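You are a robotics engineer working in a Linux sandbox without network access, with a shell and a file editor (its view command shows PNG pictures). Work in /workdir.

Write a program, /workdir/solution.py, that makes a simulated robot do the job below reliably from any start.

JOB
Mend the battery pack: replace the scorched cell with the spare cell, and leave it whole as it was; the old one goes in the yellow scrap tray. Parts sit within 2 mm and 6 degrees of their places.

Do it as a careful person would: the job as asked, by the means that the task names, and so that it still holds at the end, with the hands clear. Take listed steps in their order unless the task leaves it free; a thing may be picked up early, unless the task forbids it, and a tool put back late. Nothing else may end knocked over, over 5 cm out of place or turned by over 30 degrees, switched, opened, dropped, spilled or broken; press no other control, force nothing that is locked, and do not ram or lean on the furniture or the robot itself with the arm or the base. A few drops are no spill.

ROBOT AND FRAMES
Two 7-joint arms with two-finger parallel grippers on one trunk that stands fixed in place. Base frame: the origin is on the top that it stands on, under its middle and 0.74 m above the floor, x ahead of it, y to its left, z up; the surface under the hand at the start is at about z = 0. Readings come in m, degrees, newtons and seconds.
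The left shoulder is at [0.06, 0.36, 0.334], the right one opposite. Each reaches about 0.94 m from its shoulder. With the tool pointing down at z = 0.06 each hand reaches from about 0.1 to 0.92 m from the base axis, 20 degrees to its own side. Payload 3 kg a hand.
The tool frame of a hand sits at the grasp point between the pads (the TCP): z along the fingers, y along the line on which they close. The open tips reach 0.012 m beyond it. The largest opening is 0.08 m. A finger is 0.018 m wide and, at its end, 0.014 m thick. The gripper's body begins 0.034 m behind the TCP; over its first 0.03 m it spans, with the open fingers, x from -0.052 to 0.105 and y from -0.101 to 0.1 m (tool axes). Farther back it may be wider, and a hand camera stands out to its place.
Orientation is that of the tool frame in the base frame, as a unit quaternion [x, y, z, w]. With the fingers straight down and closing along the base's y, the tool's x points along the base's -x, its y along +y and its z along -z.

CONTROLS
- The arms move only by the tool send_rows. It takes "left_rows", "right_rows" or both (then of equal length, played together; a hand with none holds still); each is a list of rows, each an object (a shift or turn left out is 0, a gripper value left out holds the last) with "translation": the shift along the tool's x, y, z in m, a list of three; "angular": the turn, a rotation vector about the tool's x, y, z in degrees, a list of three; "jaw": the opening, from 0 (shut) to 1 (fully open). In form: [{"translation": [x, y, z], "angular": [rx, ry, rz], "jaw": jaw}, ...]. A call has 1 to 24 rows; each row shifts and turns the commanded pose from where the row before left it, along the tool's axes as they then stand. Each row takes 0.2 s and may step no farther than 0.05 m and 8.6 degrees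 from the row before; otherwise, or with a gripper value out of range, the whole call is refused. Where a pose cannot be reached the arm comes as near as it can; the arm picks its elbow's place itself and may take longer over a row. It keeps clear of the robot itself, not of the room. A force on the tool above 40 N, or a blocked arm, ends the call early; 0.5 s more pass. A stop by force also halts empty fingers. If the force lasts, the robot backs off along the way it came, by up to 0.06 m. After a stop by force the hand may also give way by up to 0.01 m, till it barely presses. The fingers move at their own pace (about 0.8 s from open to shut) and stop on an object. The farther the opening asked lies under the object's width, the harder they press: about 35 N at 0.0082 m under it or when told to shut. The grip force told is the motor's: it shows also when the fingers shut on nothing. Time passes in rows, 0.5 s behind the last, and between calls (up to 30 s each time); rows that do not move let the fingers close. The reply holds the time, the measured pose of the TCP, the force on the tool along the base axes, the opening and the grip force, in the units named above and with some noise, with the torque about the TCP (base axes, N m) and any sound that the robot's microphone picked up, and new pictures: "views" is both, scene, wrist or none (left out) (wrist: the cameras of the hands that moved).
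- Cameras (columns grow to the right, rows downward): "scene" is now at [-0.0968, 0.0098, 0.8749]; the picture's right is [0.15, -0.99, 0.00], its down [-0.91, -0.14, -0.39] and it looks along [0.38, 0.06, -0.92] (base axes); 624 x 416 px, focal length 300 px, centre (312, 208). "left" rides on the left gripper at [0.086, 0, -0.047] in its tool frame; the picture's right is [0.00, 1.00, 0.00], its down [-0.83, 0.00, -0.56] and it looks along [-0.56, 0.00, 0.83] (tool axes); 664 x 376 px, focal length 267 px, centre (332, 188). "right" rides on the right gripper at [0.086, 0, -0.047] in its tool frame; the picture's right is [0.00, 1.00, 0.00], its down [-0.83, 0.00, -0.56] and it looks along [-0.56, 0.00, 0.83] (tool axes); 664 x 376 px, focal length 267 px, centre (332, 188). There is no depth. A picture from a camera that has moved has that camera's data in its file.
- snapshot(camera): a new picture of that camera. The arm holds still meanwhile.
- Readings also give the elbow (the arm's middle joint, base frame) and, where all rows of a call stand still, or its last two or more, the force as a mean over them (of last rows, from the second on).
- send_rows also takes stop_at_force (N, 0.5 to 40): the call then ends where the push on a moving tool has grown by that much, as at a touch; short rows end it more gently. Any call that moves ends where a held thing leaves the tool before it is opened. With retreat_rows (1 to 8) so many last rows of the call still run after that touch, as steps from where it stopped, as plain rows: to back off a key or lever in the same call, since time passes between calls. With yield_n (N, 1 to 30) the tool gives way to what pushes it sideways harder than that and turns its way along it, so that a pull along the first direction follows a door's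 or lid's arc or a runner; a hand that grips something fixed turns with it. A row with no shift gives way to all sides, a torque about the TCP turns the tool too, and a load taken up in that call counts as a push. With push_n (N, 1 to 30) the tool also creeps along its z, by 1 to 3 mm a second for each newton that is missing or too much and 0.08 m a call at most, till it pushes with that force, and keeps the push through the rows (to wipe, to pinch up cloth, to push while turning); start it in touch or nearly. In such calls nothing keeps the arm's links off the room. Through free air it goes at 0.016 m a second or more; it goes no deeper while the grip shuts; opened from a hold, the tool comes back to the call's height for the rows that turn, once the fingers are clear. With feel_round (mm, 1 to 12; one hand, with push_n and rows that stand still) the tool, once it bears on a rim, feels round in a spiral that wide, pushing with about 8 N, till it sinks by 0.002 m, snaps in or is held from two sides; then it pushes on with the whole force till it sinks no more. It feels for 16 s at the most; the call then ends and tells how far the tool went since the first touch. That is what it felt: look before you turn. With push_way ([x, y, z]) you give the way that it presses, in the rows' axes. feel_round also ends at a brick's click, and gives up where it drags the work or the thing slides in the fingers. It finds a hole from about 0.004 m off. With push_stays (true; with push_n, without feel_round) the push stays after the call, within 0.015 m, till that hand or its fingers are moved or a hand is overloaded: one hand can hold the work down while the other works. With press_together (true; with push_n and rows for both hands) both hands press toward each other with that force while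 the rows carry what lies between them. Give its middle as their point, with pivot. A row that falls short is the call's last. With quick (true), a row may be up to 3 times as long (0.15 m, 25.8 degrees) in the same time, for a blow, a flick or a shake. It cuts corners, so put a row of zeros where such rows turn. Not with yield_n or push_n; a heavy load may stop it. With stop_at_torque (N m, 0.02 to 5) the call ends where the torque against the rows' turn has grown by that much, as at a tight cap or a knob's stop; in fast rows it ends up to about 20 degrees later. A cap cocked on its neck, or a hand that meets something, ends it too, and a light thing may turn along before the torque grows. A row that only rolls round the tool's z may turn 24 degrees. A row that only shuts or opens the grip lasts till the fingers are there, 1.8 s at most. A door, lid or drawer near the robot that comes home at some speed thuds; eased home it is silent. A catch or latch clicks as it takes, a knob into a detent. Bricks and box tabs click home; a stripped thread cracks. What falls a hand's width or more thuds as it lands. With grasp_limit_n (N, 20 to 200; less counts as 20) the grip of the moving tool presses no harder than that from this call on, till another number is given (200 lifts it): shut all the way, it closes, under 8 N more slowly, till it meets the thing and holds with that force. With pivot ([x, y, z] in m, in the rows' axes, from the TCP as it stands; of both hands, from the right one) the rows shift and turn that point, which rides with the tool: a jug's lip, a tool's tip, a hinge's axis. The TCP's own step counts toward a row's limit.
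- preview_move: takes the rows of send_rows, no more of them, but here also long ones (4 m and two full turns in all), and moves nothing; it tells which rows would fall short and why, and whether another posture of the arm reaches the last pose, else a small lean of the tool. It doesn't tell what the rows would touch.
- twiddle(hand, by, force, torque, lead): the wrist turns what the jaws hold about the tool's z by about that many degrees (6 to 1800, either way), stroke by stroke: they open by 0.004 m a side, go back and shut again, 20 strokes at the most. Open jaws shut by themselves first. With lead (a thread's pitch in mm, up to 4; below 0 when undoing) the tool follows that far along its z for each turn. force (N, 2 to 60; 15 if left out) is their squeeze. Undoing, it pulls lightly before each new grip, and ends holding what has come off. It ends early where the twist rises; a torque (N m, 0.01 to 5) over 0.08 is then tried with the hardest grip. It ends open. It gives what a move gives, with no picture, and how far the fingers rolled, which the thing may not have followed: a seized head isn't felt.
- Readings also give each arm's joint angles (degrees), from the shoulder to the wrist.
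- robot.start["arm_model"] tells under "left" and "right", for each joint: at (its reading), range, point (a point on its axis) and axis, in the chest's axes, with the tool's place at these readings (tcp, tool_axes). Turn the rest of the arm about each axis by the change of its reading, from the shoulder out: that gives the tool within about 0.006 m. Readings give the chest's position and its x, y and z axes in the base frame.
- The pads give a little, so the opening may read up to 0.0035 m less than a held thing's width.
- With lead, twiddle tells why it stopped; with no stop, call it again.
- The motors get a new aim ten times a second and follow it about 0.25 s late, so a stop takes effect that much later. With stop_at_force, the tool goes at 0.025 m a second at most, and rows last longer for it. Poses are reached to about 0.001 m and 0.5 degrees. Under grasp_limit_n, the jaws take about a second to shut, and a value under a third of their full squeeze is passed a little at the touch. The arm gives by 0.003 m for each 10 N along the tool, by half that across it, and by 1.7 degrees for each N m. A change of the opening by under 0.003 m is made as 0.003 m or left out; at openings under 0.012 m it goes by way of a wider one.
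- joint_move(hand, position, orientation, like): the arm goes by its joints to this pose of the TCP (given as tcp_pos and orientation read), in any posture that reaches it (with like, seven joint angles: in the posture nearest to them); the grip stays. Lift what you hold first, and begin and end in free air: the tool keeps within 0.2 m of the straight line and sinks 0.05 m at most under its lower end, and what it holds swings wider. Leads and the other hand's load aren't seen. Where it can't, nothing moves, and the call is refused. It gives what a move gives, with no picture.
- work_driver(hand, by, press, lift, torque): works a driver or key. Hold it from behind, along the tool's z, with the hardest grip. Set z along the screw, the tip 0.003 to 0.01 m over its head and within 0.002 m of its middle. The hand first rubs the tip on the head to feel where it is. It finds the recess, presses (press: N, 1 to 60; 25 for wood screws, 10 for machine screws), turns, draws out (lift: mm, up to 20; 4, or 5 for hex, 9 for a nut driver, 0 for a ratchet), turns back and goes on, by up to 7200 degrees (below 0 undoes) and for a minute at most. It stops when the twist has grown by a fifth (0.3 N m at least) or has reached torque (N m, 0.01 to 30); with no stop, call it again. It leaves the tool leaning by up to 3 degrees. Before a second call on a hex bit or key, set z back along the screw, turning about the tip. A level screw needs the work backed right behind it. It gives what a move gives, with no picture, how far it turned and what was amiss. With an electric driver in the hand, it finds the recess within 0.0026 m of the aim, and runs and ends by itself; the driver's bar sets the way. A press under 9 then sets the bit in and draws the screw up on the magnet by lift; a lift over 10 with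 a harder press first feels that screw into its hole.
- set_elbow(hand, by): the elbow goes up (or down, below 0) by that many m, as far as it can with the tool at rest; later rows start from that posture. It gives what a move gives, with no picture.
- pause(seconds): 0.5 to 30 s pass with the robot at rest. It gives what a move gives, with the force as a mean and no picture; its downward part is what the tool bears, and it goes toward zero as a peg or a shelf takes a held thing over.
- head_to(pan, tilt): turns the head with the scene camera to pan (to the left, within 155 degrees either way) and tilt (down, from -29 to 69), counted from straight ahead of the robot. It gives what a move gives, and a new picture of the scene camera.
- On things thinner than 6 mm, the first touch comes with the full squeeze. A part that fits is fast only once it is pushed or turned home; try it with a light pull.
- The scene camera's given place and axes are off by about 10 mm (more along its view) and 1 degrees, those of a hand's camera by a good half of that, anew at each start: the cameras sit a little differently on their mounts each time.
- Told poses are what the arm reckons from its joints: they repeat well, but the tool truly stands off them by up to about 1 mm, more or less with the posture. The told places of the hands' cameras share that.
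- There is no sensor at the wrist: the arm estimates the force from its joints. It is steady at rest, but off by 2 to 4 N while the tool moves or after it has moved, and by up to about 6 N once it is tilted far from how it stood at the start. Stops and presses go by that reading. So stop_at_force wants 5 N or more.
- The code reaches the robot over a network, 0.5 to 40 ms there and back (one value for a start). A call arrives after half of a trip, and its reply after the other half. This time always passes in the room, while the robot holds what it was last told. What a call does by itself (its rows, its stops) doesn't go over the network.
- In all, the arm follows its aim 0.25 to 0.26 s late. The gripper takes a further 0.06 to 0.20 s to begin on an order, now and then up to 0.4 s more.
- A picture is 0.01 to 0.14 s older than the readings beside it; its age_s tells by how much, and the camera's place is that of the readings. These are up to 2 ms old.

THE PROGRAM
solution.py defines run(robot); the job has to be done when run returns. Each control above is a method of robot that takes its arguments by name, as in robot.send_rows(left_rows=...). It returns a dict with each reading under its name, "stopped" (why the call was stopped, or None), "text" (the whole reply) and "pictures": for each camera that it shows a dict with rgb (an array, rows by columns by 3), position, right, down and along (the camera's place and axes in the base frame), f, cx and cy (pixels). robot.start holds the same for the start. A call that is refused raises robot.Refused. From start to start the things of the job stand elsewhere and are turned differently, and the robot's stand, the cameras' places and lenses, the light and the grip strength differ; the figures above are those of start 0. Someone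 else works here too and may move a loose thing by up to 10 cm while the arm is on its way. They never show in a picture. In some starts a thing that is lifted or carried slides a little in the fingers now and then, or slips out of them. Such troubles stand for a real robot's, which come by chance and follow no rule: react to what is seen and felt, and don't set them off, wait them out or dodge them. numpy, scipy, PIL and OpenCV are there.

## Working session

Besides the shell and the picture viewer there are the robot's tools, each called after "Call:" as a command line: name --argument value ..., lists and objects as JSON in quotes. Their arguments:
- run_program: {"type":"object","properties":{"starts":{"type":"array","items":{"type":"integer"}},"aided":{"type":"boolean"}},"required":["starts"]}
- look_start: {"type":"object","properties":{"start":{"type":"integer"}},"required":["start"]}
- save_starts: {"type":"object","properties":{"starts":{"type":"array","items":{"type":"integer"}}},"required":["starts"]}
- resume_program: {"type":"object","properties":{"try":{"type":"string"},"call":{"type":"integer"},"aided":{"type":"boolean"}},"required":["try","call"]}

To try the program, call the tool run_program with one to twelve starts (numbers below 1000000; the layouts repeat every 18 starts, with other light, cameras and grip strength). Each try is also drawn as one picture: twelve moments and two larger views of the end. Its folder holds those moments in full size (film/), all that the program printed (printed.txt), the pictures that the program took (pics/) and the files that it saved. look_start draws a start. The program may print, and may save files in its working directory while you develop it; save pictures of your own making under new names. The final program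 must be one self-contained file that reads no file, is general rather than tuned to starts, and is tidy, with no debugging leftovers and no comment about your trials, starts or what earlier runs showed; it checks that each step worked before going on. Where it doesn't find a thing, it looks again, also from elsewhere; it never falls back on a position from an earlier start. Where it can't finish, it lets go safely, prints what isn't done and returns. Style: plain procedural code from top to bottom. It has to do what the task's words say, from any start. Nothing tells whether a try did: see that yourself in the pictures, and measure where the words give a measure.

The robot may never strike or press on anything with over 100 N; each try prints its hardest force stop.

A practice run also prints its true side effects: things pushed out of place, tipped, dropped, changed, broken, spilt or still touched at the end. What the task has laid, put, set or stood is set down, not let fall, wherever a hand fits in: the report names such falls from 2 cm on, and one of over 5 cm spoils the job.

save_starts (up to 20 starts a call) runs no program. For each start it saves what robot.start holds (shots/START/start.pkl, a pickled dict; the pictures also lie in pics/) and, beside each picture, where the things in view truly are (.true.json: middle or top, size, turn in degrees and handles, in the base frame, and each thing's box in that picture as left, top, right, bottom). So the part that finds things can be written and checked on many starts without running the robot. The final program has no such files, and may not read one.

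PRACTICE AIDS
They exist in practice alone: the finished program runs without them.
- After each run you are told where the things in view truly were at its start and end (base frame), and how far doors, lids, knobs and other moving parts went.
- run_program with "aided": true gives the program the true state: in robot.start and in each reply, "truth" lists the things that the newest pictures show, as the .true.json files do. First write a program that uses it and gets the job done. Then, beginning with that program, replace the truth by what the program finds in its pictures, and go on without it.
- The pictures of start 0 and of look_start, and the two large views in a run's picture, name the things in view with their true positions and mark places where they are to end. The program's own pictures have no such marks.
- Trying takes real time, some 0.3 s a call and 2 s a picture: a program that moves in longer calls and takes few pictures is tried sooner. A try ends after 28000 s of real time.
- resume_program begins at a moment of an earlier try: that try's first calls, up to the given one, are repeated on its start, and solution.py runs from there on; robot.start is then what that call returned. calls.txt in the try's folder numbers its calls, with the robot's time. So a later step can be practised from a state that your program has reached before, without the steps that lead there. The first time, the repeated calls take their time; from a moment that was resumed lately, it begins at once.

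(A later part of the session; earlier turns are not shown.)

```bash
cd /workdir/src; cat f_job.py
```

```text
# ---------------------------------------------------------------- handling

PARTS = ("cover", "board", "spare", "scorched")
OVER_THE_WALLS = 0.0208
OVER_THE_PACK = 0.048
PRESS_LIMIT = 34.0
ATTEMPTS = 16


def holds(hand):
    return -0.0035 < float(reading(hand, "width")) - state["width"] < 0.0015


def check_hold(hand, name):
    if state["held"].get(hand) == "pack" and "cover" in state["inside"] and not state["latched"]:
        state["at"]["pack"] = tool(hand) @ state["in hand"]
        note_held(hand, "cover")
        state["at"]["pack"] = levelled("pack", state["at"]["pack"], 0.0)
        raise Trouble("the pack has come off its cover")
    if not holds(hand):
        raise Trouble("the %s is not in the %s hand" % (name, hand))


def check_seat(name):
    if inverse(state["in hand"])[2, 3] > GRIP_HEIGHT[name] + 0.007:
        raise Trouble("the %s has slid in the fingers" % name)


def hover(hand, name, grip, z=HOVER, alone=True):
    """Takes a hand above a thing, and returns a picture in which that is still where it was."""
    grasp = where(name) @ grip
    travel(hand, at_height(grasp, z), z - grasp[2, 3], alone=alone)
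    shot = picture(hand)
    measure(name, shot, 0.015)
    return shot


def take_hold(hand, name, grip, z=HOVER, alone=True):
    state["width"] = width_of(name, grip)
    set_opening(hand, span_of(name, grip) + 2 * np.clip(finger_room(name, where(name), grip) - 0.016, 0.003, 0.008))
    hover(hand, name, grip, z, alone)
    above = max(OVER_THE_PACK, (where(name) @ grip)[2, 3] + 0.012)
    settle(hand, at_height(where(name) @ grip, above))
    if (look_again(name, picture(hand)) or 0) > 0.006:
        raise Trouble("the %s has moved" % name)
    grasp = where(name) @ grip
    if where(name)[2, 3] > 0.002:
        grasp = at_height(grasp, max(grasp[2, 3], OVER_THE_WALLS))
    settle(hand, at_height(grasp, above))
    if feel(hand, grasp, 8.0, 0.003) > 0.002:
        raise Trouble("the %s hand met something over the %s" % (hand, name))
    set_opening(hand, 0.0)
    check_hold(hand, name)


def note_held(hand, name):
    state["in hand"] = inverse(tool(hand)) @ where(name)
    state["at"][name] = where(name)
    state["inside"].pop(name, None)
    state["astray"].discard(name)
    state["held"][hand] = name


def note_inside(name):
    del state["at"][name]
    state["inside"][name] = seat_of(name)


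def lift(hand, name):
    """Lifts the held thing till all of it is at carrying height. A long one is looked at, since it may hang askew."""
    for _ in range(3):
        lack = CARRY - apply(tool(hand) @ state["in hand"], corners(name))[:, 2].min()
        if lack < 0.003:
            return
        if not rise(hand, tool(hand)[2, 3] + lack, 0.005):
            raise Trouble("the %s could not be lifted (%s)" % (name, state["reply"]["stopped"]))
        check_hold(hand, name)
        if name in LONG:
            measure_held(hand, name, without(picture(hand), ()))


def pick(hand, name, grip):
    state["trying"] = kind_of(name, hand, grip)
    take_hold(hand, name, grip)
    note_held(hand, name)
    state["in hand"] = state["in hand"] @ flat(0, 0, 0, skew_of(grip))
    lift(hand, name)


def carry(hand, name, goal):
    """Carries the held thing to above the tool pose."""
    grip = inverse(state["in hand"])
    travel(hand, lifted(goal, grip), CARRY + grip[2, 3] - goal[2, 3], load_of(name, grip))
    check_hold(hand, name)


def carry_and_look(hand, name, goal, exact=False):
    """Carries the held thing, and looks how it sits in the fingers then. Returns the picture."""
    carry(hand, name, goal)
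    shot = picture(hand)
    if not measure_held(hand, name, without(shot, ())) and exact:
        raise Trouble("it cannot be seen how the %s sits in the fingers" % name)
    return shot


def let_go(hand, name):
    T = tool(hand) @ state["in hand"]
    del state["held"][hand]
    set_opening(hand, state["width"] + 0.014)
    rise(hand, HOVER)
    return T


def set_down(hand, name, goal):
    carry_and_look(hand, name, goal @ inverse(state["in hand"]))
    grasp = goal @ inverse(state["in hand"])
    grasp = at_height(grasp, max(grasp[2, 3], goal[2, 3] + 0.013))
    settle(hand, shift(z=CARRY - goal[2, 3]) @ grasp)
    short = feel(hand, grasp, step=0.003)
    check_hold(hand, name)
    if short > 0.005:
        lift(hand, name)
        state["clutter"] = np.vstack([state["clutter"], spread(goal, HALF[name])])
        raise Trouble("the %s met something on the way down" % name)
    state["at"][name] = levelled(name, let_go(hand, name), goal[2, 3])


def put_aside(hand):
    name, grip = state["held"][hand], inverse(state["in hand"])
    near = tool(hand) @ state["in hand"]
    goal = best_plan(lambda: next((T for T in table_spots(name, near) if can_handle(hand, name, T, grip)), None),
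                        "there is no free place for the %s" % name)
    set_down(hand, name, goal)


def lead_cover_in(hand, place):
    """Dips one end of the cover between the pack's end blocks, pushes it against its block and lays the other end in."""
    end = np.sign(inverse(state["in hand"])[0, 0]) * -1
    poses = [state["at"]["pack"] @ frame((end * along, 0, z), rot_y(end * pitch)) @ inverse(state["in hand"])
             for along, z, pitch in ((-0.003, CARRY, 3), (-0.003, 0.031, 3), (0.002, 0.031, 3), (0.003, 0.024, 0))]
    settle(hand, poses[0])
    return (all(feel(hand, pose, 8.0) < 0.002 for pose in poses[1:])
            and feel(hand, shift(z=place[2, 3] - 0.024) @ poses[-1]) < 0.004 and press_home(hand))


def lay_in(hand, place):
    """Lowers the held part straight onto its place. Tells whether it got there."""
    grasp = state["at"]["pack"] @ place @ inverse(state["in hand"])
    grasp = at_height(grasp, max(grasp[2, 3], OVER_THE_WALLS))
    settle(hand, shift(z=HEIGHT["pack"] - place[2, 3]) @ grasp)
    return feel(hand, grasp) < 0.002


def put_in(hand, name):
    """Brings the held part into its place in the pack, and keeps hold of it."""
    side = 1 if apply(inverse(state["at"]["pack"]), tool(hand)[:3, 3])[1] > 0 else -1
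    for _ in range(3):
        for _ in range(3):
            check_seat(name)
            view = best_plan(lambda: side_view(hand, name, state["at"]["pack"], inverse(state["in hand"]), side),
                                "the %s hand has no view of the pack" % hand)
            if measure("pack", carry_and_look(hand, name, view, True)) < 0.005:
                break
        check_seat(name)
        carry(hand, name, state["at"]["pack"] @ seat_of(name) @ inverse(state["in hand"]))
        seated = (lead_cover_in if name == "cover" else lay_in)(hand, seat_of(name))
        check_hold(hand, name)
        if seated:
            return
        lift(hand, name)
    raise Trouble("the %s does not go into its place" % name)


def press_home(hand):
    """Presses the cover down, a little harder each time. Tells whether it has snapped in."""
    for _ in range(16):
        force = reading(hand, "force")[2]
        deeper = shift(z=-0.002 if force < 12 else -0.001) @ state["aim"][hand]
        if state["latched"] or force > PRESS_LIMIT or not follow(hand, deeper, [1, 1]):
            break
    follow(hand, tool(hand), [1, 1, 1])
    return state["latched"]


def make_finger_room(name):
    """Where the fingers do not fit in beside a part on the table, slides it and its neighbour apart."""
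    T = where(name)
    if name == "pack" or T[2, 3] > 0.002 or max(finger_room(name, T, grip) for grip in grips(name, False)) > FINGER_ROOM:
        return
    other = min(set(state["at"]) - {name}, key=lambda other: room(where(other), HALF[other], [T[:3, 3]]))
    plan = best_plan(lambda: plan_slide(name, other) or plan_slide(other, name))
    if plan is not None:
        mover, hand, grip, goal = plan
        take_hold(hand, mover, grip)
        straight(hand, goal @ grip, 0.003)
        state["at"][mover] = goal
        set_opening(hand, state["width"] + 0.008)
        rise(hand, HOVER)


def move_aside(name, suits=lambda T: True):
    """Takes a thing to a free place on the table that suits."""
    make_finger_room(name)
    start, exact = where(name), where(name)[2, 3] > 0.002
    hand, grip, goal = best_plan(lambda: plan_move(name, start, filter(suits, table_spots(name, start)), exact=exact),
                                    "no hand can take the %s to a free place" % name, STANDARDS[1:])
    pick(hand, name, grip)
    set_down(hand, name, goal)


def plan_to(name, goals, into_pack=False):
    """Plans a thing's move to one of the goals; where no hand can do that at once, it is first laid elsewhere."""
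    def plan(start):
        return plan_move(name, start, goals, into_pack, into_pack or start[2, 3] > 0.002)
    make_finger_room(name)
    for _ in range(2):
        found = best_plan(lambda: plan(where(name)))
        if found is not None:
            return found
        move_aside(name, plan)
    raise Trouble("no hand can take the %s to its place" % name)


def fit(name):
    """Puts a loose part into its place in the pack."""
    if name in state["inside"]:
        return
    make_room()
    hand, grip, _ = plan_to(name, [state["at"]["pack"] @ seat_of(name)], True)
    pick(hand, name, grip)
    put_in(hand, name)
    released = let_go(hand, name)
    note_inside(name)
    if not sits_right(name, picture(hand)):
        del state["inside"][name]
        state["at"][name] = released
        raise Trouble("the %s does not sit right" % name)


def make_room():
    """Carries the pack to where the hands can work on it, if they cannot where it lies."""
    untouched = "cover" in state["inside"] and not state["made room"]
    state["margin"], start = MARGINS[2 if untouched else 3], state["at"]["pack"]
    if not workable(start):
        state["made room"] = True
        hand, grip, goal = best_plan(lambda: plan_move("pack", start, work_spots(start)),
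                                        "there is no place to work on the pack", STANDARDS[1:])
        pick(hand, "pack", grip)
        set_down(hand, "pack", goal)


# ---------------------------------------------------------------- the job

def find_all():
    missing = survey()
    if missing:
        raise Trouble("not found: " + ", ".join(missing))


def look_round():
    """find the things"""
    if "home" in state:
        return
    for hand in HANDS:
        rise(hand, 0.34, 0.03)
    for hand in HANDS:
        park(hand)
    find_all()
    for hand in HANDS[::-1]:
        calibrate(hand)
    find_all()
    state["home"] = where("pack")


def take_cover_off():
    """take the cover off"""
    if "cover" not in state["inside"] or state["scrapped"]:
        return
    make_room()
    holder, hold, pull = best_plan(lambda: plan_pull(state["at"]["pack"]), "the hands cannot both reach the pack",
                                      STANDARDS[1:])
    puller = OTHER[holder]
    take_hold(holder, "pack", hold)
    take_hold(puller, "pack", pull, 0.065, False)
    if abs(apply(inverse(where("pack")), tool(holder)[:3, 3])[0]) < 0.1165:
        raise Trouble("the %s hand holds the cover too" % holder)
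    on_the_pack, resting = tool(puller), state["aim"][holder]
    follow(holder, shift(z=-0.006) @ resting, [1, 1, 1])
    for _ in range(10):
        if not state["latched"] or -reading(puller, "force")[2] > PRESS_LIMIT:
            break
        follow(puller, shift(z=0.002) @ state["aim"][puller], [1, 1])
    if state["latched"]:
        straight(puller, on_the_pack, 0.003)
    straight(holder, resting, 0.003)
    if state["latched"]:
        raise Trouble("the cover does not come off")
    note_held(puller, "cover")
    state["in hand"] = inverse(on_the_pack) @ where("cover")
    set_opening(holder, state["width"] + 0.014)
    rise(holder, HOVER)
    park(holder)
    lift(puller, "cover")
    put_aside(puller)


def take_board_off():
    """take the board off"""
    if "board" in state["inside"] and not state["scrapped"]:
        make_room()
        move_aside("board")


def scrap_old_cell():
    """put the scorched cell in the tray"""
    if state["scrapped"]:
        return
    make_room()
    if state["bay"] is None:
        hand, grip = best_plan(lambda: next(iter(holds_for("scorched", where("pack") @ shift(z=CELL_SEAT), True)), None),
                                  "no hand can look into the pack")
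        state["trying"] = kind_of("scorched", hand, grip)
        state["bay"] = scorched_bay(hover(hand, "pack", grip))
        state["inside"]["scorched"] = seat_of("scorched")
    hand, grip, goal = plan_to("scorched", tray_spots())
    pick(hand, "scorched", grip)
    grip = in_line(grip)
    for _ in range(4):
        moved = measure("tray", carry_and_look(hand, "scorched", goal @ grip))
        goal = best_plan(lambda: next((T for T in tray_spots() if can_handle(hand, "scorched", T, grip)), None),
                            "the %s hand does not reach the tray" % hand)
        if moved < 0.015:
            break
    set_down(hand, "scorched", goal)
    if not lies_in_tray(picture(hand)):
        raise Trouble("the scorched cell is not seen in the tray")
    state["scrapped"] = True
    del state["at"]["scorched"]


def put_spare_in():
    """put the spare cell in"""
    fit("spare")


def put_board_on():
    """put the board back"""
    fit("board")


def put_cover_on():
    """snap the cover on"""
    fit("cover")


def put_pack_back():
    """put the pack back in its place"""
    home = state["home"]
    distance, angle = difference(home, where("pack"))
    if distance > 0.04 or angle > 24:
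        steps = (0, 0.012, -0.012, 0.025, -0.025)
        near = [home @ flat(x, y, 0, turn) for x in steps for y in steps for turn in (0, 10, -10, 20, -20)]
        near.sort(key=lambda T: np.dot(difference(T, home), (1, 0.001)))
        goals = [T for T in near if room(T, HALF["pack"], obstacles("pack")) > 0.006]
        if not goals:
            raise Trouble("the pack's old place is taken")
        hand, grip, goal = plan_to("pack", goals)
        pick(hand, "pack", grip)
        set_down(hand, "pack", goal)
        measure("pack", picture(hand))


def empty_hands():
    for hand in HANDS:
        if hand in state["held"] and not holds(hand):
            state["at"][state["held"].pop(hand)] = tool(hand) @ state["in hand"]
        if hand not in state["held"]:
            set_opening(hand, max(0.03, float(reading(hand, "width")) + 0.01))
            rise(hand, HOVER)
    for hand in list(state["held"]):
        lift(hand, state["held"][hand])
        put_aside(hand)


def recover():
    """Empties the hands, looks where everything lies, and clears away parts that lie on or against the pack."""
    state["failed"].append(state.pop("trying", None))
    empty_hands()
    if "home" not in state:
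        return
    if state["latched"] and "cover" in state["at"]:
        note_inside("cover")
    missing = survey()
    if "tray" in missing or missing == ["pack"]:
        raise Trouble("not found: " + ", ".join(missing))
    for name in [name for name in PARTS if name in state["at"]]:
        if name in missing:
            if not find_astray(name):
                if room(where("pack"), HALF["pack"], [where(name)[:3, 3]]) > 0.03:
                    raise Trouble("not found: " + name)
                state["at"][name] = where("pack") @ seat_of(name)
                if name == "scorched":
                    note_inside(name)
                    continue
            state["astray"].add(name)
        if name == "scorched" and room(where("tray"), HALF["tray"], [where(name)[:3, 3]]) == 0:
            state["scrapped"] = True
            del state["at"][name]
        elif name in missing or room(where("pack"), HALF["pack"], spread(where(name), HALF[name])) < 0.025:
            move_aside(name)


def withdraw(hand):
    """Takes a hand out of the way. What it still holds is first lowered till it rests, and let go."""
    try:
        if hand in state["held"]:
            feel(hand, at_height(tool(hand), 0.013), step=0.003)
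            let_go(hand, state["held"][hand])
        park(hand)
    except (Trouble, state["robot"].Refused) as trouble:
        print("The %s hand stays where it is: %s." % (hand, trouble))


STEPS = (look_round, take_cover_off, take_board_off, scrap_old_cell, put_spare_in, put_board_on, put_cover_on,
         put_pack_back)


def run(robot):
    state.clear()
    state.update({"robot": robot, "reply": robot.start, "latched": True, "chance": np.random.default_rng(0),
                  "margin": MARGINS[0], "any grip": False, "mount": {hand: np.eye(4) for hand in HANDS}, "calibrated": set(),
                  "at": {}, "inside": {name: seat_of(name) for name in ("cover", "board")}, "held": {}, "astray": set(),
                  "failed": [], "bay": None, "scrapped": False, "made room": False})
    state["aim"] = {hand: tool(hand) for hand in HANDS}
    done = 0
    for attempt in range(ATTEMPTS):
        try:
            if attempt:
                recover()
            for done, step in enumerate(STEPS):
                step()
            print("The pack is mended.")
            break
        except (Trouble, robot.Refused) as trouble:
            print("While about to %s: %s." % (STEPS[done].__doc__, trouble))
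    else:
        print("Not done: %s." % "; ".join(step.__doc__ for step in STEPS[done:]))
        with contextlib.suppress(Trouble, robot.Refused):
            empty_hands()
    for hand in HANDS:
        withdraw(hand)
```

```bash
cd /workdir/src; cat e_see.py
```

```text
# ---------------------------------------------------------------- shapes
# A shape is a list of convex solids. Colours are logarithms of their ratio to the table's colour.

COLOURS = {"table": (0, 0, 0), "black": (-0.85, -1.13, -0.99), "white": (0.33, 0.05, 0.14), "blue": (-0.84, -0.48, 0.13),
           "red": (0.18, -1.12, -1.06), "brown": (-0.63, -1.1, -1.16), "green": (-0.78, -0.57, -0.76),
           "yellow": (-0.05, -0.55, -1.4)}
COLOUR = {name: index for index, name in enumerate(COLOURS)}
TINTS = np.array(list(COLOURS.values()))
GREYS = [COLOUR["black"], COLOUR["white"]]
HUE_SPREAD = 0.06 + 0.35 * TINTS.std(1)
LIGHT_SPREAD = np.where(TINTS.any(1), 0.4, 0.55)


def solid(colour, points):
    hull = ConvexHull(points)
    ends = np.stack([np.roll(hull.simplices, 1, 1), np.roll(hull.simplices, 2, 1)], -1)
    return {"colour": COLOUR[colour], "points": hull.points, "faces": hull.equations, "beside": hull.neighbors,
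            "edges": hull.points[ends], "planes": np.unique(hull.equations.round(8), axis=0)}


def box(colour, middle, half_x, half_y, bottom, top):
    return solid(colour, [(middle + x, y, z) for x in (-half_x, half_x) for y in (-half_y, half_y) for z in (bottom, top)])


def rod(colour, start, end, radius, z):
    turn = np.radians(np.arange(0, 360, 15))
    return solid(colour, [(x, radius * np.cos(a), z + radius * np.sin(a)) for x in (start, end) for a in turn])


def cell(x=0.0, z=0.0, flank=0.0086):
    """A cell. Its bare end mirrors the table, and so do its flanks, which makes a loose one look thinner."""
    return [rod("table", x - 0.0324, x - 0.0323, 0.0067, z + 0.009), rod("blue", x - 0.0323, x - 0.032, 0.009, z + 0.009),
            rod("blue", x - 0.032, x + 0.0244, flank, z + 0.009), rod("red", x + 0.0244, x + 0.0318, flank, z + 0.009)]


def scorched(x=0.0, z=0.0):
    """The old cell. In the pack it cannot be told from the shell."""
    return [rod("black" if z else "brown", x - 0.032, x + 0.032, 0.009, z + 0.009)]


def board(z=0.0):
    top = z + 0.0017
    parts = (("white", 0.0701, 0.004, 0.005, 0.0001), ("black", 0.055, 0.005, 0.004, 0.0013), ("black", 0.0215, 0.0044, 0.003, 0.0013))
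    return ([box("green", 0, 0.075, 0.008, z, top), box("white", 0, 0.0107, 0.0072, top, z + 0.0072)]
            + [box(colour, side * x, a, b, top, top + c) for colour, x, a, b, c in parts for side in (1, -1)])


def cover(z=0.0):
    return [box("black", 0, 0.1075, 0.0168, z, z + 0.0232), box("white", 0, 0.05, 0.012, z + 0.0232, z + 0.0233)]


def shell():
    block = ((0.1094, 0), (0.13, 0), (0.13, 0.0275), (0.1294, 0.0306), (0.1094, 0.0306))
    marks = ((-0.119, 0.0055, 0.0013), (0.119, 0.0055, 0.0013), (0.119, 0.0013, 0.0055))
    return ([box("black", 0, 0.11, 0.017, 0, 0.003)] + [box("white", *mark, 0.0312, 0.0314) for mark in marks]
            + [solid("black", [(x, side * y, z) for x in (-0.11, 0.11) for y in (0.015, 0.017) for z in (0, 0.008)])
               for side in (1, -1)]
            + [solid("black", [(side * x, y, z) for x, z in block for y in (-0.017, 0.017)]) for side in (1, -1)])


def dividers():
    """The plates between the cells. They are bare metal, and only their tops look bright."""
    plate = ((0.0103, 0.003), (0.0103, 0.015), (0.007, 0.021))
    return ([solid("black", [(side * 0.036 + x, j * y, z) for x in (-0.002, 0.002) for j in (1, -1) for y, z in plate])
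             for side in (1, -1)] + [box("white", side * 0.036, 0.002, 0.007, 0.021, 0.0212) for side in (1, -1)])


def tray():
    corner = ((0.065, 0.0365), (0.059, 0.0425))
    return [solid("yellow", [(i * x, j * y, z) for x, y in corner for i in (1, -1) for j in (1, -1) for z in (0, 0.024)])]


def leaflet():
    back = LEAFLET_HEIGHT / np.tan(LEAFLET_SLOPE)
    return [solid("white", [(x, y, z) for x in (-LEAFLET_HALF_WIDTH, LEAFLET_HALF_WIDTH)
                            for y, z in ((0, 0), (0.002, 0), (back, LEAFLET_HEIGHT))])]


def cast(shape, origins, ways):
    """For each ray, how far along it the shape is met, and the index of the solid there (-1 for none)."""
    nearest, index = np.full(len(ways), np.inf), np.full(len(ways), -1)
    for number, part in enumerate(shape):
        normals, offsets = part["planes"][:, :3].T, part["planes"][:, 3]
        slope = ways @ normals + 1e-12
        steps = -(origins @ normals + offsets) / slope
        enter, leave = np.where(slope < 0, steps, 0).max(1), np.where(slope > 0, steps, np.inf).min(1)
        met = (enter < leave) & (enter < nearest)
        nearest[met], index[met] = enter[met], number
    return nearest, index


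def colours_met(shape, index, ground):
    return np.array([part["colour"] for part in shape] + [COLOUR[ground]])[index]


# ---------------------------------------------------------------- pictures

def develop(raw, camera):
    """Prepares a picture: its colours relative to the table's, and how likely each named colour is."""
    rgb = cv2.GaussianBlur(raw["rgb"][..., :3].astype(np.float32), (0, 0), 0.6) + 8
    tint = np.log(rgb)
    green = np.minimum(tint[..., 1] - tint[..., 0], tint[..., 1] - tint[..., 2] + 0.15)
    tint -= np.median(tint[green > 0.7 * np.percentile(green, 85)], axis=0)
    away = tint[:, :, None] - TINTS.astype(np.float32)
    light = away.mean(-1)
    cost = ((away - light[..., None]) ** 2).sum(-1) / HUE_SPREAD ** 2 + (light / LIGHT_SPREAD) ** 2
    likely = np.exp((cost.min(-1, keepdims=True) - cost) / 2)
    likely /= likely.sum(-1, keepdims=True)
    likely[..., GREYS] += 0.5 * likely[..., GREYS[::-1]]
    told = frame(raw["position"], np.transpose([raw["right"], raw["down"], raw["along"]]))
    return {"light": (rgb / 255) ** 2.2, "tint": tint, "likely": likely.astype(np.float32), "ground": "table",
            "camera": camera, "told": told, "f": raw["f"], "centre": np.array([raw["cx"], raw["cy"]]) - 0.5,
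            "free": np.ones(rgb.shape[:2], np.float32)}


def eye(shot):
    """The frame of the camera that took the picture."""
    return shot["told"] @ state["mount"][shot["camera"]]


def project(shot, points):
    """Pixels of points that are given in the camera's frame."""
    return points[..., :2] / np.maximum(points[..., 2:], 0.005) * shot["f"] + shot["centre"]


def sample(image, pixels):
    if not pixels.size:
        return np.zeros(pixels.shape[:2] + image.shape[2:])
    return cv2.remap(image, pixels.astype(np.float32), None, cv2.INTER_LINEAR)


def blank_out(shot, corners):
    """Marks all that lies within the outline of these corners as not to be used."""
    corners = apply(inverse(eye(shot)), corners)
    points = np.linspace(corners[:, None], corners[None], 25).reshape(-1, 3)
    points = points[points[:, 2] > 0.005]
    if len(points):
        cv2.fillConvexPoly(shot["free"], cv2.convexHull(project(shot, points).round().astype(np.int32)), 0)


def blank_fingers(shot, T, opening):
    tip = ((-0.001, 0.013), (0.0145, 0.013), (-0.001, -0.006), (0.016, -0.006))
    shank = ((0.007, -0.003), (0.018, -0.002), (0.015, -0.04), (0.038, -0.04))
    for side in (1, -1):
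        for part in (tip, shank):
            blank_out(shot, apply(T, [(x, side * (opening / 2 + y), z) for x in (-0.0115, 0.0115) for y, z in part]))


# ---------------------------------------------------------------- fitting a shape to its edges
# How far a pose may be off: three shifts (m), then three turns (radians).

LEVEL = (0.005, 0.005, 0.001, 0.003, 0.003, 0.04)
ROUGHLY_LEVEL = (0.01, 0.01, 0.012, 0.015, 0.015, 0.04)
FIRM = (0.001, 0.0007, 0.0001, 0.001, 0.001, 0.005)
SLID = (0.003, 0.0005, 0.003, 0.005, 0.05, 0.005)
TILTED = (0.005, 0.005, 0.005, 0.05, 0.08, 0.04)
SEATED = (0.003, 0.002, 0, 0, 0, 0.02)
MOUNT = (0.006, 0.006, 0.01, 0.012, 0.012, 0.012)


def outline(shot, shape, T):
    """The visible points on the borders between a shape's colours.

    With each come its pixel, the outward way there, the inner and outer colour, and whether it runs crosswise."""
    to_camera = inverse(eye(shot)) @ T
    camera = inverse(to_camera)
    points, normals, cross = [], [], []
    for part in shape:
        front = part["faces"] @ camera[:, 3] > 0
        edges = part["edges"][front[:, None] & ~front[part["beside"]]]
        count = np.ceil(np.linalg.norm(edges[:, 1] - edges[:, 0], axis=1) / 0.002).astype(int).clip(1, 120)
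        share = np.concatenate([(np.arange(n) + 0.5) / n for n in count])[:, None]
        start, end = np.repeat(edges, count, 0).transpose(1, 0, 2)
        normal = np.cross(start - camera[:3, 3], end - start)
        normal *= (np.sign(normal @ (camera[:3, 3] - part["points"].mean(0))) / np.linalg.norm(normal, axis=1))[:, None]
        points.append(start + share * (end - start))
        normals.append((normal @ camera[:3, :3])[:, :2])
        cross.append(abs(normal[:, 0]) > 0.3)
    points, normals, cross = np.vstack(points), np.vstack(normals), np.concatenate(cross)
    normals /= np.linalg.norm(normals, axis=1, keepdims=True)
    seen = apply(to_camera, points)
    pixels = project(shot, seen)
    aside = np.pad(normals, ((0, 0), (0, 1))) * seen[:, 2:] / shot["f"]
    rays = np.vstack([seen + step * aside for step in (0, -0.3, -1.8, 0.3, 1.8)]) @ camera[:3, :3].T
    depth, index = cast(shape, camera[:3, 3], rays)
    _, inner, far_inner, outer, far_outer = colours_met(shape, index, shot["ground"]).reshape(5, -1)
    keep = ((seen[:, 2] > 0.02) & (depth[:len(points)] > 1 - 0.0003 / seen[:, 2])
            & (inner != outer) & (inner == far_inner) & (outer == far_outer))
    return points[keep], pixels[keep], normals[keep], np.transpose([inner, outer])[keep], cross[keep]


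def contrast(shot, key, pixels, across, colours):
    """How much the picture changes from the inner to the outer colour between two sides of each pixel."""
    step = TINTS[colours[:, 1]] - TINTS[colours[:, 0]]
    sides = [pixels + across[:, None], pixels - across[:, None]]
    free = (sample(shot["free"], sides[0]) > 0.99) & (sample(shot["free"], sides[1]) > 0.99)
    change = sample(shot[key], sides[0]) - sample(shot[key], sides[1])
    return np.einsum("nkc,nc->nk", change, step / (step ** 2).sum(1, keepdims=True)) * free


def find_edges(shot, shape, T, reach):
    """Searches across the shape's outline, up to reach pixels each way, for the steps in colour that belong there."""
    border = outline(shot, shape, T)
    free = sample(shot["free"], border[1][:, None])[:, 0] > 0.99
    points, pixels, normals, colours, cross = (values[free] for values in border)
    offsets = np.arange(-reach - 0.5, reach + 0.6, 0.5)
    line = pixels[:, None] + offsets[:, None] * normals[:, None]
    rise = contrast(shot, "tint", line[:, 1:-1], 1.5 * normals, colours)
    slope = contrast(shot, "light", line, normals, colours)
    before, middle, after = slope[:, :-2], slope[:, 1:-1], slope[:, 2:]
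    merit = np.clip(rise, 0, 0.7) * (middle >= before) * (middle > after) / (1 + (offsets[1:-1] / (reach + 1)) ** 2)
    on_table = sample(shot["likely"][..., COLOUR["table"]], line[:, 1:-1] + 2 * normals[:, None])
    merit *= np.where(colours[:, 1:] == COLOUR["table"], 0.15 + on_table, 1)
    best = np.arange(len(points)), merit.argmax(1)
    bend = np.minimum(before + after - 2 * middle, -1e-9)[best]
    offset = offsets[1 + best[1]] + np.clip((before - after)[best] / bend / 4, -0.25, 0.25)
    weight = np.clip(rise[best] / 0.15 - 1, 0, 1) * (merit[best] > 0)
    return points, pixels + offset[:, None] * normals, normals, weight, cross


def adjust(shots, shape, T, loose, loose_mount=(0,) * 6, reaches=(8, 4, 2, 2), starts=None, crosswise=True):
    """Fits the pose of a shape, and if that is loose the camera's mount, to the edges in the pictures.

    The two looseness vectors tell how far each may be off: shifts, then turns. Returns the pose and the quality,
    which is the share of the outline, both lengthwise and crosswise, that lies on edges."""
    scale, mount = np.concatenate([loose, loose_mount]), state["mount"][shots[0]["camera"]]
    active, change = scale > 0, np.zeros(12)

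    def misses(values):
        change[active] = values * scale[active]
        state["mount"][shots[0]["camera"]] = mount @ twist(change[6:])
        pose = T @ twist(change)
        return np.concatenate([((project(shot, apply(inverse(eye(shot)) @ pose, points)) - pixels) * normals).sum(1)
                               for shot, (points, pixels, normals, _, _) in zip(shots, found)])

    values = np.zeros(active.sum())
    for reach in reaches:
        poses, starts = starts or [T @ twist(change)] * len(shots), None
        found = [find_edges(shot, shape, pose, reach) for shot, pose in zip(shots, poses)]
        weight, cross = (np.concatenate([edges[i] for edges in found]) for i in (3, 4))
        weight, miss = weight * (~cross | crosswise), misses(values)
        slope = np.transpose([misses(values + step) - miss for step in np.eye(len(values)) / 100]) * 100
        for tolerance in np.geomspace(np.sqrt(np.average(miss ** 2, weights=weight + 1e-9)) + reach, 0.4 + reach / 10, 8) if len(miss) else ():
            trust = weight / (1 + (miss / tolerance) ** 2) ** 2
            values -= np.linalg.solve(slope.T * trust @ slope + np.eye(len(values)), slope.T @ (trust * miss) + values)
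            miss = misses(values)
        misses(values)
    hits = (abs(miss) < 1) & (weight > 0.3)
    return T @ twist(change), np.sqrt(hits[cross].sum() / max(cross.sum(), 20) * hits[~cross].sum() / max((~cross).sum(), 40))


def slides(shot, shape, T, span):
    """The shifts along a shape's length at which its crosswise borders show best."""
    points, _, normals, colours, cross = outline(shot, shape, T)
    moves = np.arange(-span, span, 0.0004)
    pixels = project(shot, apply(inverse(eye(shot)) @ T, points[cross, None] + np.outer(moves, [1, 0, 0])))
    merit = np.clip(contrast(shot, "tint", pixels, 1.5 * normals[cross], colours[cross]), -0.2, 0.6).sum(0)
    peaks = np.flatnonzero((merit == ndimage.maximum_filter1d(merit, 9)) & (merit > 0.6 * merit.max()))
    return moves[peaks[np.argsort(-merit[peaks])[:3]]]


def refine(shot, shape, T, loose, span=0.035):
    """The best fit of a shape near a pose, and its quality."""
    lined_up, _ = adjust([shot], shape, T, np.multiply(loose, (0, 1, 0.2, 0.2, 0.2, 1)), reaches=(8, 4, 2), crosswise=False)
    fits = [adjust([shot], shape, T, loose, reaches=(4, 2, 2)),
            adjust([shot], shape, T, np.multiply(loose, (0.3, 0.3, 0.1, 0.1, 0.1, 0.1)), reaches=(3, 2, 2))]
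    for move in slides(shot, shape, lined_up, span):
        fits.append(adjust([shot], shape, T @ shift(move), loose, reaches=(3, 2, 2), starts=[lined_up @ shift(move)]))
    return max(fits, key=lambda fit: fit[1])


# ---------------------------------------------------------------- searching the table

def template(shape, ground):
    """Points on the upper side of a shape and round it, each with its colour."""
    corners = np.vstack([part["points"] for part in shape])
    (x0, y0, _), (x1, y1, _) = corners.min(0) - 0.006, corners.max(0) + 0.006
    grid = np.stack(np.meshgrid(np.arange(x0, x1, 0.001), np.arange(y0, y1, 0.001), [1.0]), -1)[:, :, 0]
    starts = grid.reshape(-1, 3)
    depth, index = cast(shape, starts, np.tile(-UP, (len(starts), 1)))
    colours = colours_met(shape, index, ground)
    starts[:, 2] = np.where(index < 0, corners[:, 2].max(), 1 - depth)
    chosen = []
    for colour in np.unique(colours):
        inside = ndimage.distance_transform_edt(colours.reshape(grid.shape[:2]) == colour).ravel()
        band = starts[np.ceil(inside) == min(np.ceil(inside.max()), 5 if colour == COLOUR[ground] else 3)]
        apart = np.linalg.norm(band - band.mean(0), axis=1) + 1
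        for _ in range(30):
            if apart.max() > 0.008:
                chosen.append((band[apart.argmax()], colour))
                apart = np.minimum(apart, np.linalg.norm(band - chosen[-1][0], axis=1))
    return chosen


def search(shot, points, near, distance, turn):
    """The level pose, within a distance and a turn of near, in which the picture looks most like the template."""
    step = 0.0025
    radius = max(np.hypot(*point[:2]) for point, _ in points)
    rim, reach = int(radius / step) + 2, (np.ones(2) * distance / step).astype(int)
    x, y = np.meshgrid(*(near[i, 3] + step * np.arange(-reach[i] - rim, reach[i] + rim + 1) for i in (0, 1)), indexing="ij")
    layers = {}

    def layer(colour, z):
        if (colour, z) not in layers:
            pixels = project(shot, apply(inverse(eye(shot)), np.dstack([x, y, np.full(x.shape, z)])))
            layers[colour, z] = sample((shot["likely"][..., colour] - 0.4) * shot["free"], pixels) / 0.6
            if colour == COLOUR["table"] and z:
                layers[colour, z] = np.maximum(layers[colour, z], layer(colour, 0.0))
        return layers[colour, z]

    maps = [layer(colour, round((near[2, 3] + point[2]) / 0.003) * 0.003) for point, colour in points]
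    best, pose = -np.inf, near
    for yaw in yaw_of(near) + np.linspace(-turn, turn, int(np.radians(turn) * radius / 0.0015) | 1):
        total = np.zeros(2 * reach + 1, np.float32)
        corners = (np.array([point for point, _ in points]) @ rot_z(yaw).T / step).round().astype(int) + rim
        for values, (i, j, _) in zip(maps, corners):
            total += values[i:i + total.shape[0], j:j + total.shape[1]]
        total = cv2.blur(total, (3, 3)) + total
        i, j = np.unravel_index(total.argmax(), total.shape)
        if total[i, j] > best:
            best, pose = total[i, j], flat(x[rim + i, 0], y[0, rim + j], near[2, 3], yaw)
    return pose, best / len(points) / 2


def locate(shot, shape, near, distance, turn, loose=None):
    """Finds a shape that lies level round about near. Returns its pose and the quality of the fit."""
    loose = loose or (LEVEL if shot["camera"] in state["calibrated"] else ROUGHLY_LEVEL)
    found, score = search(shot, template(shape, shot["ground"]), near, distance, turn)
    fits = [refine(shot, shape, found, loose)]
    if np.max(distance) < 0.2 and (fits[0][1] < 0.8 or difference(fits[0][0], near)[0] > 0.0015):
        fits.append(refine(shot, shape, near, loose))
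    return max(fits, key=lambda fit: fit[1])
```

```bash
cd /workdir/src; cat e_look.py; cat z_debug.py z_drop.py
```

```text
# ---------------------------------------------------------------- looking

SHAPES = {"cover": cover, "board": board, "spare": cell, "scorched": scorched, "tray": tray}
LOOKOUTS = (("right", 0.2, 0.04, 0.4), ("left", 0.22, 0.0, 0.4), ("left", 0.24, 0.22, 0.36), ("right", 0.24, -0.2, 0.36))
TABLE_MIDDLE, TABLE_HALF = (0.33, 0.05), (0.28, 0.52)
LEVELS = (("table", 0.003), ("table", 0.012), ("table", 0.024), ("black", 0.022), ("yellow", TRAY_FLOOR))
SLIDES = ((0, 0), (-0.004, 0), (-0.008, 0), (-0.013, 0), (0.003, 0), (-0.003, 8), (-0.003, -8), (-0.013, 7), (-0.013, -7))
GOOD_FIT, GOOD_MATCH = 0.45, 0.32


def shape_of(name):
    if name != "pack":
        return SHAPES[name]()
    if "cover" in state["inside"]:
        return shell() + cover(COVER_SEAT)
    parts = [cell(bay, CELL_SEAT, 0.009) for bay in BAYS if bay != state["bay"] or "spare" in state["inside"]]
    if "scorched" in state["inside"]:
        parts.append(scorched(state["bay"], CELL_SEAT))
    if "board" in state["inside"]:
        parts.append(board(BOARD_SEAT))
    return sum(parts, shell() + dividers())


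def seat_of(name):
    if name in ("cover", "board"):
        return shift(z=COVER_SEAT if name == "cover" else BOARD_SEAT)
    return shift(state["bay"], 0, CELL_SEAT)


def picture(hand):
    reply = call("snapshot", camera=hand)
    shot = develop(reply["pictures"][hand], hand)
    for each in HANDS:
        blank_fingers(shot, tool(each), float(reading(each, "width")))
    return shot


def without(shot, names, margin=0.003):
    """The picture with the leaflet and these things blanked out."""
    view = dict(shot, free=shot["free"].copy())
    blank_out(view, apply(state["leaflet"], leaflet()[0]["points"]))
    for name in names:
        blank_out(view, apply(state["at"][name], corners(name, margin)))
    return view


def levelled(name, T, z):
    x, y, _ = apply(T, (0, 0, 0.7 * HEIGHT[name]))
    return flat(x, y, z, yaw_of(T))


def look_for(name, shot, near, distance=0.12):
    """Looks for a thing that lies round about near, and notes its place. Tells whether it was found."""
    if name == "tray":
        pose, quality = search(shot, template(tray(), "table"), near, distance, 90)
    else:
        pose, quality = locate(shot, shape_of(name), near, distance, 180 if name == "spare" else 90)
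    found = quality > (GOOD_MATCH if name == "tray" else GOOD_FIT)
    if found:
        state["at"][name] = levelled(name, pose, near[2, 3])
    return found


def look_again(name, shot):
    """Measures the place of a thing anew. Returns how far it lies from where it was expected, or None."""
    if name in state["astray"]:
        return 0.0
    name = "pack" if name in state["inside"] else name
    expected = state["at"][name]
    if not look_for(name, without(shot, set(state["at"]) - {name}), expected):
        return None
    return np.linalg.norm(apply(expected, corners(name)) - apply(state["at"][name], corners(name)), axis=1).max()


def measure(name, shot, allowed=1.0):
    moved = look_again(name, shot)
    if moved is None or moved > allowed:
        raise Trouble("the %s is not where it was" % name)
    return moved


def measure_held(hand, name, shot):
    """Measures how the held thing sits in the fingers. Tells whether it was seen well.

    It counts as having slid only where that fits the picture clearly better."""
    expected = tool(hand) @ state["in hand"]
    pose, quality = refine(shot, shape_of(name), expected, FIRM, 0.003)
    pose, to_beat = pose @ shift(apply(inverse(pose), expected[:3, 3])[0] / 2), quality + 0.25
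    for z, pitch in SLIDES:
        if quality > 0.62:
            break
        slid, fit = refine(shot, shape_of(name), expected @ frame((0, 0, z), rot_y(pitch)), SLID, 0.01)
        if fit > max(to_beat, quality, GOOD_FIT) and abs(apply(inverse(tool(hand)), slid[:3, 3])[1]) < 0.003:
            pose, quality = slid, fit
    if quality > GOOD_MATCH:
        state["in hand"] = inverse(tool(hand)) @ pose
    state["at"][name] = tool(hand) @ state["in hand"]
    return quality > GOOD_MATCH


def find_leaflet(shot):
    """Finds the leaflet's stand by its front edge and the lower ends of its sides."""
    def on_face(x, z):
        return np.array([x, z / np.tan(LEAFLET_SLOPE), z])
    white, table = COLOUR["white"], COLOUR["table"]
    marks = [mark for x in np.linspace(-0.2, 0.2, 11) for mark in ((on_face(x, 0.006), white), ((x, -0.007, 0), table))]
    marks += [(on_face(side * (LEAFLET_HALF_WIDTH + out), z), colour) for side in (1, -1) for z in (0.012, 0.03, 0.051)
              for out, colour in ((-0.007, white), (0.008, table))]
    pose, score = search(shot, marks, flat(0.47, 0.05, 0, -90), (0.17, 0.3), 40)
    if score > GOOD_MATCH:
        state["leaflet"] = pose
    return score > GOOD_MATCH


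def clutter_in(shot, names):
    """The points of the table that are not seen to be bare, apart from those under these things."""
    grid = np.stack(np.meshgrid(np.arange(0.05, 0.7, 0.007), np.arange(-0.55, 0.63, 0.007), [0.0]), -1)[:, :, 0]
    pixels = project(shot, apply(inverse(eye(shot)), grid))
    bare = cv2.blur(shot["likely"][..., [COLOUR["table"], COLOUR["green"]]].sum(-1), (3, 3))
    unknown = without(shot, names, 0.008)["free"] + 1 - without(shot, ())["free"]
    return grid[sample(np.maximum(bare * shot["free"], 1 - unknown), pixels) < 0.5]


def survey():
    """Looks over the table from above, from elsewhere too if need be. Returns the loose things that it did not find."""
    missing = [name for name in HALF if name not in state["inside"]]
    missing = [name for name in missing if name != "scorched" or (state["bay"] is not None and not state["scrapped"])]
    found = []
    for number, (hand, *place) in enumerate(LOOKOUTS):
        set_opening(hand, 0.08)
        travel(hand, downward(*place, 0, -10))
        shot = picture(hand)
        if not find_leaflet(shot) and "leaflet" not in state:
            continue
        for name in list(missing):
            near = flat(*TABLE_MIDDLE, 0, yaw_of(state["at"][name]) if name in state["at"] else -90)
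            hidden = set(found) | ({"pack"} & set(state["at"]) - {name})
            if look_for(name, without(shot, hidden), near, TABLE_HALF):
                missing.remove(name)
                found.append(name)
        if number < 2:
            state["clutter"] = clutter_in(shot, set(found) | {"pack"} & set(state["at"]))
        if not missing:
            break
    state["astray"] = set()
    return missing


def find_astray(name):
    """Looks from close by for a part that has come to lie on something. Tells whether it was seen."""
    near = state["at"][name]
    views = [(hand, at_height(near @ downward(0, 0, 0, heading), 0.12)) for heading in (0, 180, 90, -90) for hand in HANDS]
    hand, view = best_plan(lambda: next((view for view in views if posture(*view) is not None), None),
                              "no hand can look for the %s" % name)
    set_opening(hand, 0.08)
    travel(hand, view)
    shot = without(picture(hand), ["pack"] if name in CELLS else [], 0.0)
    fits = [locate(dict(shot, ground=ground), shape_of(name), at_height(near, z), 0.07, 90, TILTED) for ground, z in LEVELS]
    pose, quality = max(fits, key=lambda fit: fit[1])
    if quality > GOOD_FIT:
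        state["at"][name] = levelled(name, pose, max(pose[2, 3], 0.0))
    return quality > GOOD_FIT


def brightness(shots, points):
    pixels = [project(shot, apply(inverse(eye(shot)), points))[None] for shot in shots]
    return np.concatenate([sample(shot["tint"], at).mean(-1)[sample(shot["free"], at) > 0.99]
                           for shot, at in zip(shots, pixels)])


def calibrate(hand):
    """Works out how a hand's camera sits on its mount from views of the pack, and which end of the pack is +."""
    if hand in state["calibrated"]:
        return
    state["mount"][hand], shots, poses = np.eye(4), [], []
    set_opening(hand, 0.08)
    for view in calibration_views(hand):
        travel(hand, view)
        shot = without(picture(hand), ())
        pose, quality = locate(shot, shape_of("pack"), state["at"]["pack"], 0.12, 90)
        if quality > GOOD_FIT:
            shots.append(shot)
            poses.append(pose)
    if len(shots) < 3:
        raise Trouble("the %s hand has too few views of the pack" % hand)
    pack, quality = adjust(shots, shape_of("pack"), levelled("pack", poses[-1], 0), (0.02, 0.02, 0, 0, 0, 0.05), MOUNT,
                           (3, 3, 2), poses)
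    ends = [brightness(shots, apply(pack, [(x, y, 0.0314) for y in (-0.0035, 0.0035)])) for x in (0.119, -0.119)]
    if quality < 0.65 or not all(len(end) for end in ends):
        state["mount"][hand] = np.eye(4)
        raise Trouble("the %s camera's views of the pack do not agree" % hand)
    state["at"]["pack"] = pack @ flat(0, 0, 0, 0 if ends[0].mean() > ends[1].mean() else 180)
    state["calibrated"].add(hand)


def scorched_bay(shot):
    """The bay of the one cell that is not blue."""
    shares = []
    for bay in BAYS:
        points = [(bay + x, y, CELL_SEAT + 0.017) for x in np.linspace(-0.022, 0.018, 9) for y in (-0.004, 0.004)]
        pixels = project(shot, apply(inverse(eye(shot)) @ state["at"]["pack"], points))[None]
        seen = sample(shot["free"], pixels) > 0.99
        shares.append(sample(shot["likely"][..., COLOUR["blue"]], pixels)[seen].mean() if seen.any() else 1.0)
    if sorted(shares)[0] > 0.2 or sorted(shares)[1] < 0.4:
        raise Trouble("the scorched cell cannot be told from the others")
    return BAYS[int(np.argmin(shares))]


def sits_right(name, shot):
    """Whether a part that has been let go is seen in its place in the pack."""
    if look_again("pack", shot) is None:
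        return False
    view = dict(without(shot, ()), ground="table" if name == "cover" else "black")
    shape = cell(flank=0.009) if name == "spare" else shape_of(name)
    pose, quality = refine(view, shape, where(name), SEATED, 0.01)
    off = apply(inverse(where(name)) @ pose, corners(name)) - corners(name)
    return quality > 0.3 and abs(off).max() < 0.004


def lies_in_tray(shot):
    """Whether the old cell is seen on the tray's floor."""
    view = dict(without(shot, ()), ground="yellow")
    pose, quality = locate(view, scorched(), at_height(state["at"]["tray"], TRAY_FLOOR), 0.05, 90)
    return quality > 0.3 and room(state["at"]["tray"], HALF["tray"], [pose[:3, 3]]) == 0


# ================================================================ DEBUG
import copy, inspect, pickle, traceback
TRUE = {"pack": "battery pack shell", "cover": "pack cover", "board": "protection board", "spare": "spare cell",
        "scorched": "scorched cell", "tray": "yellow scrap tray"}
D = {"shots": [], "fits": [], "summary": [], "lifts": {}}
_print = print


def log(*a):
    open("log.txt", "a").write(" ".join(map(str, ("[%6.1f]" % state["reply"]["time_s"],) + a)) + "\n")


def print(text):
    log("PRINT", text)
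    text = text.split(": ", 1)[-1].replace("the ", "")
    text = "slip" if "left tool" in text else text[:48]
    if not D["summary"] or not D["summary"][-1].endswith(text):
        D["summary"].append("%d %s" % (state["reply"]["time_s"], text))


def P(T):
    return "(%.4f %.4f %.4f %.1f)" % (*T[:3, 3], wrap(yaw_of(T)))


def V(T):
    return "[%.1f %.1f %.1f | %.1f %.1f %.1f]" % (*T[:3, 3] * 1000, *np.degrees(Rotation.from_matrix(T[:3, :3]).as_rotvec()))


def brief(x):
    if isinstance(x, np.ndarray):
        return P(x) if x.shape == (4, 4) else str(x.round(1))
    if isinstance(x, dict):
        return "#%s" % x.get("number")
    if isinstance(x, (list, tuple)):
        return "<" + " ".join(map(brief, x[:4])) + ">"
    return "%.4f" % x if isinstance(x, float) else "fn" if callable(x) else str(x)


def error(name, pose):
    t = next((t for t in D["shots"][-1]["truth"] if t["name"] == TRUE[name]), None)
    if not t:
        return ""
    return "err " + V(inverse(flat(*t["centre"][:2], t["centre"][2] - t["size"][2] / 2, t["yaw"])) @ pose) + " tilt %s" % t["tilt"]


def wrapped(name):
    def decorate(new):
        old = globals()[name]
        globals()[name] = lambda *a, **k: new(old, *a, **k)
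    return decorate


def traced(name, before=False, extra=lambda *a: ""):
    @wrapped(name)
    def _(old, *a, **k):
        if before:
            log(name, *map(brief, a))
        result = old(*a, **k)
        if not before:
            log(name, *map(brief, a), "->", brief(result), extra(*a))
        return result


@wrapped("call")
def _(old, name, **k):
    try:
        reply = old(name, **k)
    except state["robot"].Refused as r:
        log("REFUSED", name, str(r)[:200])
        D["summary"].append("REFUSED")
        raise
    D["last"] = reply
    for l in reply["text"].split("\n"):
        if not l.startswith(("left_", "right_", "chest", "head", "time_s", "stops so far")) and "joints allow" not in l and name != "snapshot":
            log("   >>", name, l.split("; the commanded")[0].replace("the force on the tool changed by as much as was asked", "touch"))
    return reply


@wrapped("picture")
def _(old, hand):
    shot, reply = old(hand), D["last"]
    pic = reply["pictures"][hand]
    tag = next(f.function for f in inspect.stack()[1:] if f.function not in ("_", "<lambda>"))
    keep = {k: copy.deepcopy(v) for k, v in state.items() if k not in ("robot", "reply", "chance")}
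    D["shots"].append(dict(camera=hand, tag=tag, truth=reply.get("truth", []), state=keep,
        cam={k: pic[k] for k in ("position", "right", "down", "along", "f", "cx", "cy")},
        tool={h: tool(h) for h in HANDS}, joints={h: joints(h) for h in HANDS},
        width={h: float(reading(h, "width")) for h in HANDS}, held=dict(state["held"]), inside=dict(state["inside"]),
        time=state["reply"]["time_s"]))
    shot["number"], shot["tag"] = len(D["shots"]) - 1, tag
    return shot


for _name in ("refine", "search"):
    @wrapped(_name)
    def _(old, *a, _name=_name):
        result = old(*a)
        D["fits"].append((_name[0], result))
        return result


def qualities():
    return " ".join("%s%.2f" % (k, r[1]) for k, r in D["fits"])


@wrapped("look_for")
def _(old, name, shot, near, *a):
    D["fits"].clear()
    found = old(name, shot, near, *a)
    pose = state["at"][name] if found else D["fits"][-1][1][0]
    moved = found and shot["tag"] != "survey" and difference(near, pose)[0] > 0.012
    log("see #%d" % shot["number"], shot["camera"], shot["tag"], ":", name, qualities(), P(pose),
        "d " + V(inverse(near) @ pose) if shot["tag"] != "survey" else "", error(name, pose), "MOVED" * bool(moved), "NOT FOUND" * (not found))
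    if moved:
        D["summary"].append("%d %s moved" % (state["reply"]["time_s"], name))
    return found


@wrapped("measure_held")
def _(old, hand, name, shot):
    D["fits"].clear()
    before = tool(hand) @ state["in hand"]
    seen = old(hand, name, shot)
    slid = difference(before, state["at"][name])[0] > 0.003
    log("held #%d" % shot["number"], hand, shot["tag"], ":", name, qualities(), "d", V(inverse(before) @ state["at"][name]),
        error(name, state["at"][name]), "SLID" * bool(slid), "UNSEEN" * (not seen))
    if slid or not seen:
        D["summary"].append("%d %s %s" % (state["reply"]["time_s"], name, "slid" if slid else "unseen"))
    return seen


for _name in ("find_astray", "sits_right", "lies_in_tray"):
    @wrapped(_name)
    def _(old, *a, _name=_name):
        D["fits"].clear()
        result = old(*a)
        name = a[0] if isinstance(a[0], str) else "scorched"
        pose = max((r for k, r in (D["fits"][-1:] if _name == "sits_right" else D["fits"]) if k == "r"), key=lambda r: r[1])[0]
        log(_name, "#%d" % (len(D["shots"]) - 1), name, result, qualities(), P(pose), error(name, pose))
        return result


for _name in ("lay_in", "lead_cover_in"):
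    @wrapped(_name)
    def _(old, hand, place, _name=_name):
        result = old(hand, place)
        log(_name, result, V(inverse(state["at"]["pack"] @ place) @ tool(hand) @ state["in hand"]), reading(hand, "force"))
        if not result:
            D["summary"].append("%d RETRY %s" % (state["reply"]["time_s"], state["held"][hand]))
        return result


traced("plan_slide")
for _name in ("recover", "move_aside", "pick", "set_down", "put_aside"):
    traced(_name, True)
traced("take_hold", extra=lambda hand, *a: "%s %s N at %s" % (reading(hand, "width"), reading(hand, "grasp_force"), P(tool(hand))))
traced("calibrate", extra=lambda hand: V(state["mount"][hand]) + " " + error("pack", state["at"]["pack"]))
traced("feel", extra=lambda hand, *a: reading(hand, "force"))
traced("press_home", extra=lambda hand: reading(hand, "force"))
traced("survey")
traced("scorched_bay")
traced("find_leaflet", extra=lambda shot: P(state.get("leaflet", np.eye(4))))


@wrapped("run")
def _(old, robot):
    try:
        old(robot)
    except Exception:
        log("CRASH", traceback.format_exc())
        D["summary"].append("CRASH " + traceback.format_exc()[-300:])
    _print(" | ".join(D["summary"])[-900:])
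    pickle.dump(D["shots"], open("shots.pkl", "wb"))


# ================================================================ practice drops
def drop_plan():
    if "drop" not in D:
        rng = D["rng"] = np.random.default_rng(int(abs(np.sum(state["robot"].start["left_tcp_pos"])) * 1e4) + SEED)
        D["drop"] = {CHOICES[i]: rng.choice(MODES) for i in rng.choice(len(CHOICES), COUNT, replace=False)}
        log("DROPS", D["drop"])
    return D["drop"]


def drop(hand, name, how):
    set_opening(hand, state["width"] + 0.006)
    set_opening(hand, 0.0)
    log("DROP", name, how, P(tool(hand) @ state["in hand"]), "rel", P(inverse(state["at"]["pack"]) @ tool(hand) @ state["in hand"]))
    D["summary"].append("%d DROP %s %s" % (state["reply"]["time_s"], name, how))


def key_of(name):
    return name, "in" if state["scrapped"] else "out"


@wrapped("lift")
def _(old, hand, name):
    if drop_plan().get(key_of(name)) == "lift":
        del D["drop"][key_of(name)]
        bottom = (tool(hand) @ state["in hand"])[2, 3]
        rise(hand, tool(hand)[2, 3] + D["rng"].uniform(0.4, 1) * (CARRY - bottom))
        drop(hand, name, "lift")
    return old(hand, name)


@wrapped("carry")
def _(old, hand, name, goal):
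    if drop_plan().get(key_of(name)) == "near":
        pack = state["at"]["pack"]
        here = tool(hand) @ state["in hand"]
        there = lifted(goal, inverse(state["in hand"])) @ state["in hand"]
        if room(pack, HALF["pack"], [there[:3, 3]]) == 0:
            old(hand, name, goal)
            here, there = there, here
        elif room(pack, HALF["pack"], [here[:3, 3]]) > 0:
            return old(hand, name, goal)
        del D["drop"][key_of(name)]
        way = (there - here)[:3, 3] * [1, 1, 0]
        straight(hand, shift(*(way / np.linalg.norm(way) * D["rng"].uniform(0.002, 0.04))) @ state["aim"][hand])
        drop(hand, name, "near")
        check_hold(hand, name)
    return old(hand, name, goal)


CHOICES = [("cover", "out"), ("board", "out"), ("scorched", "out"), ("spare", "in"), ("board", "in"), ("cover", "in")]
MODES, COUNT, SEED = ["lift", "near", "near"], 2, 0
```

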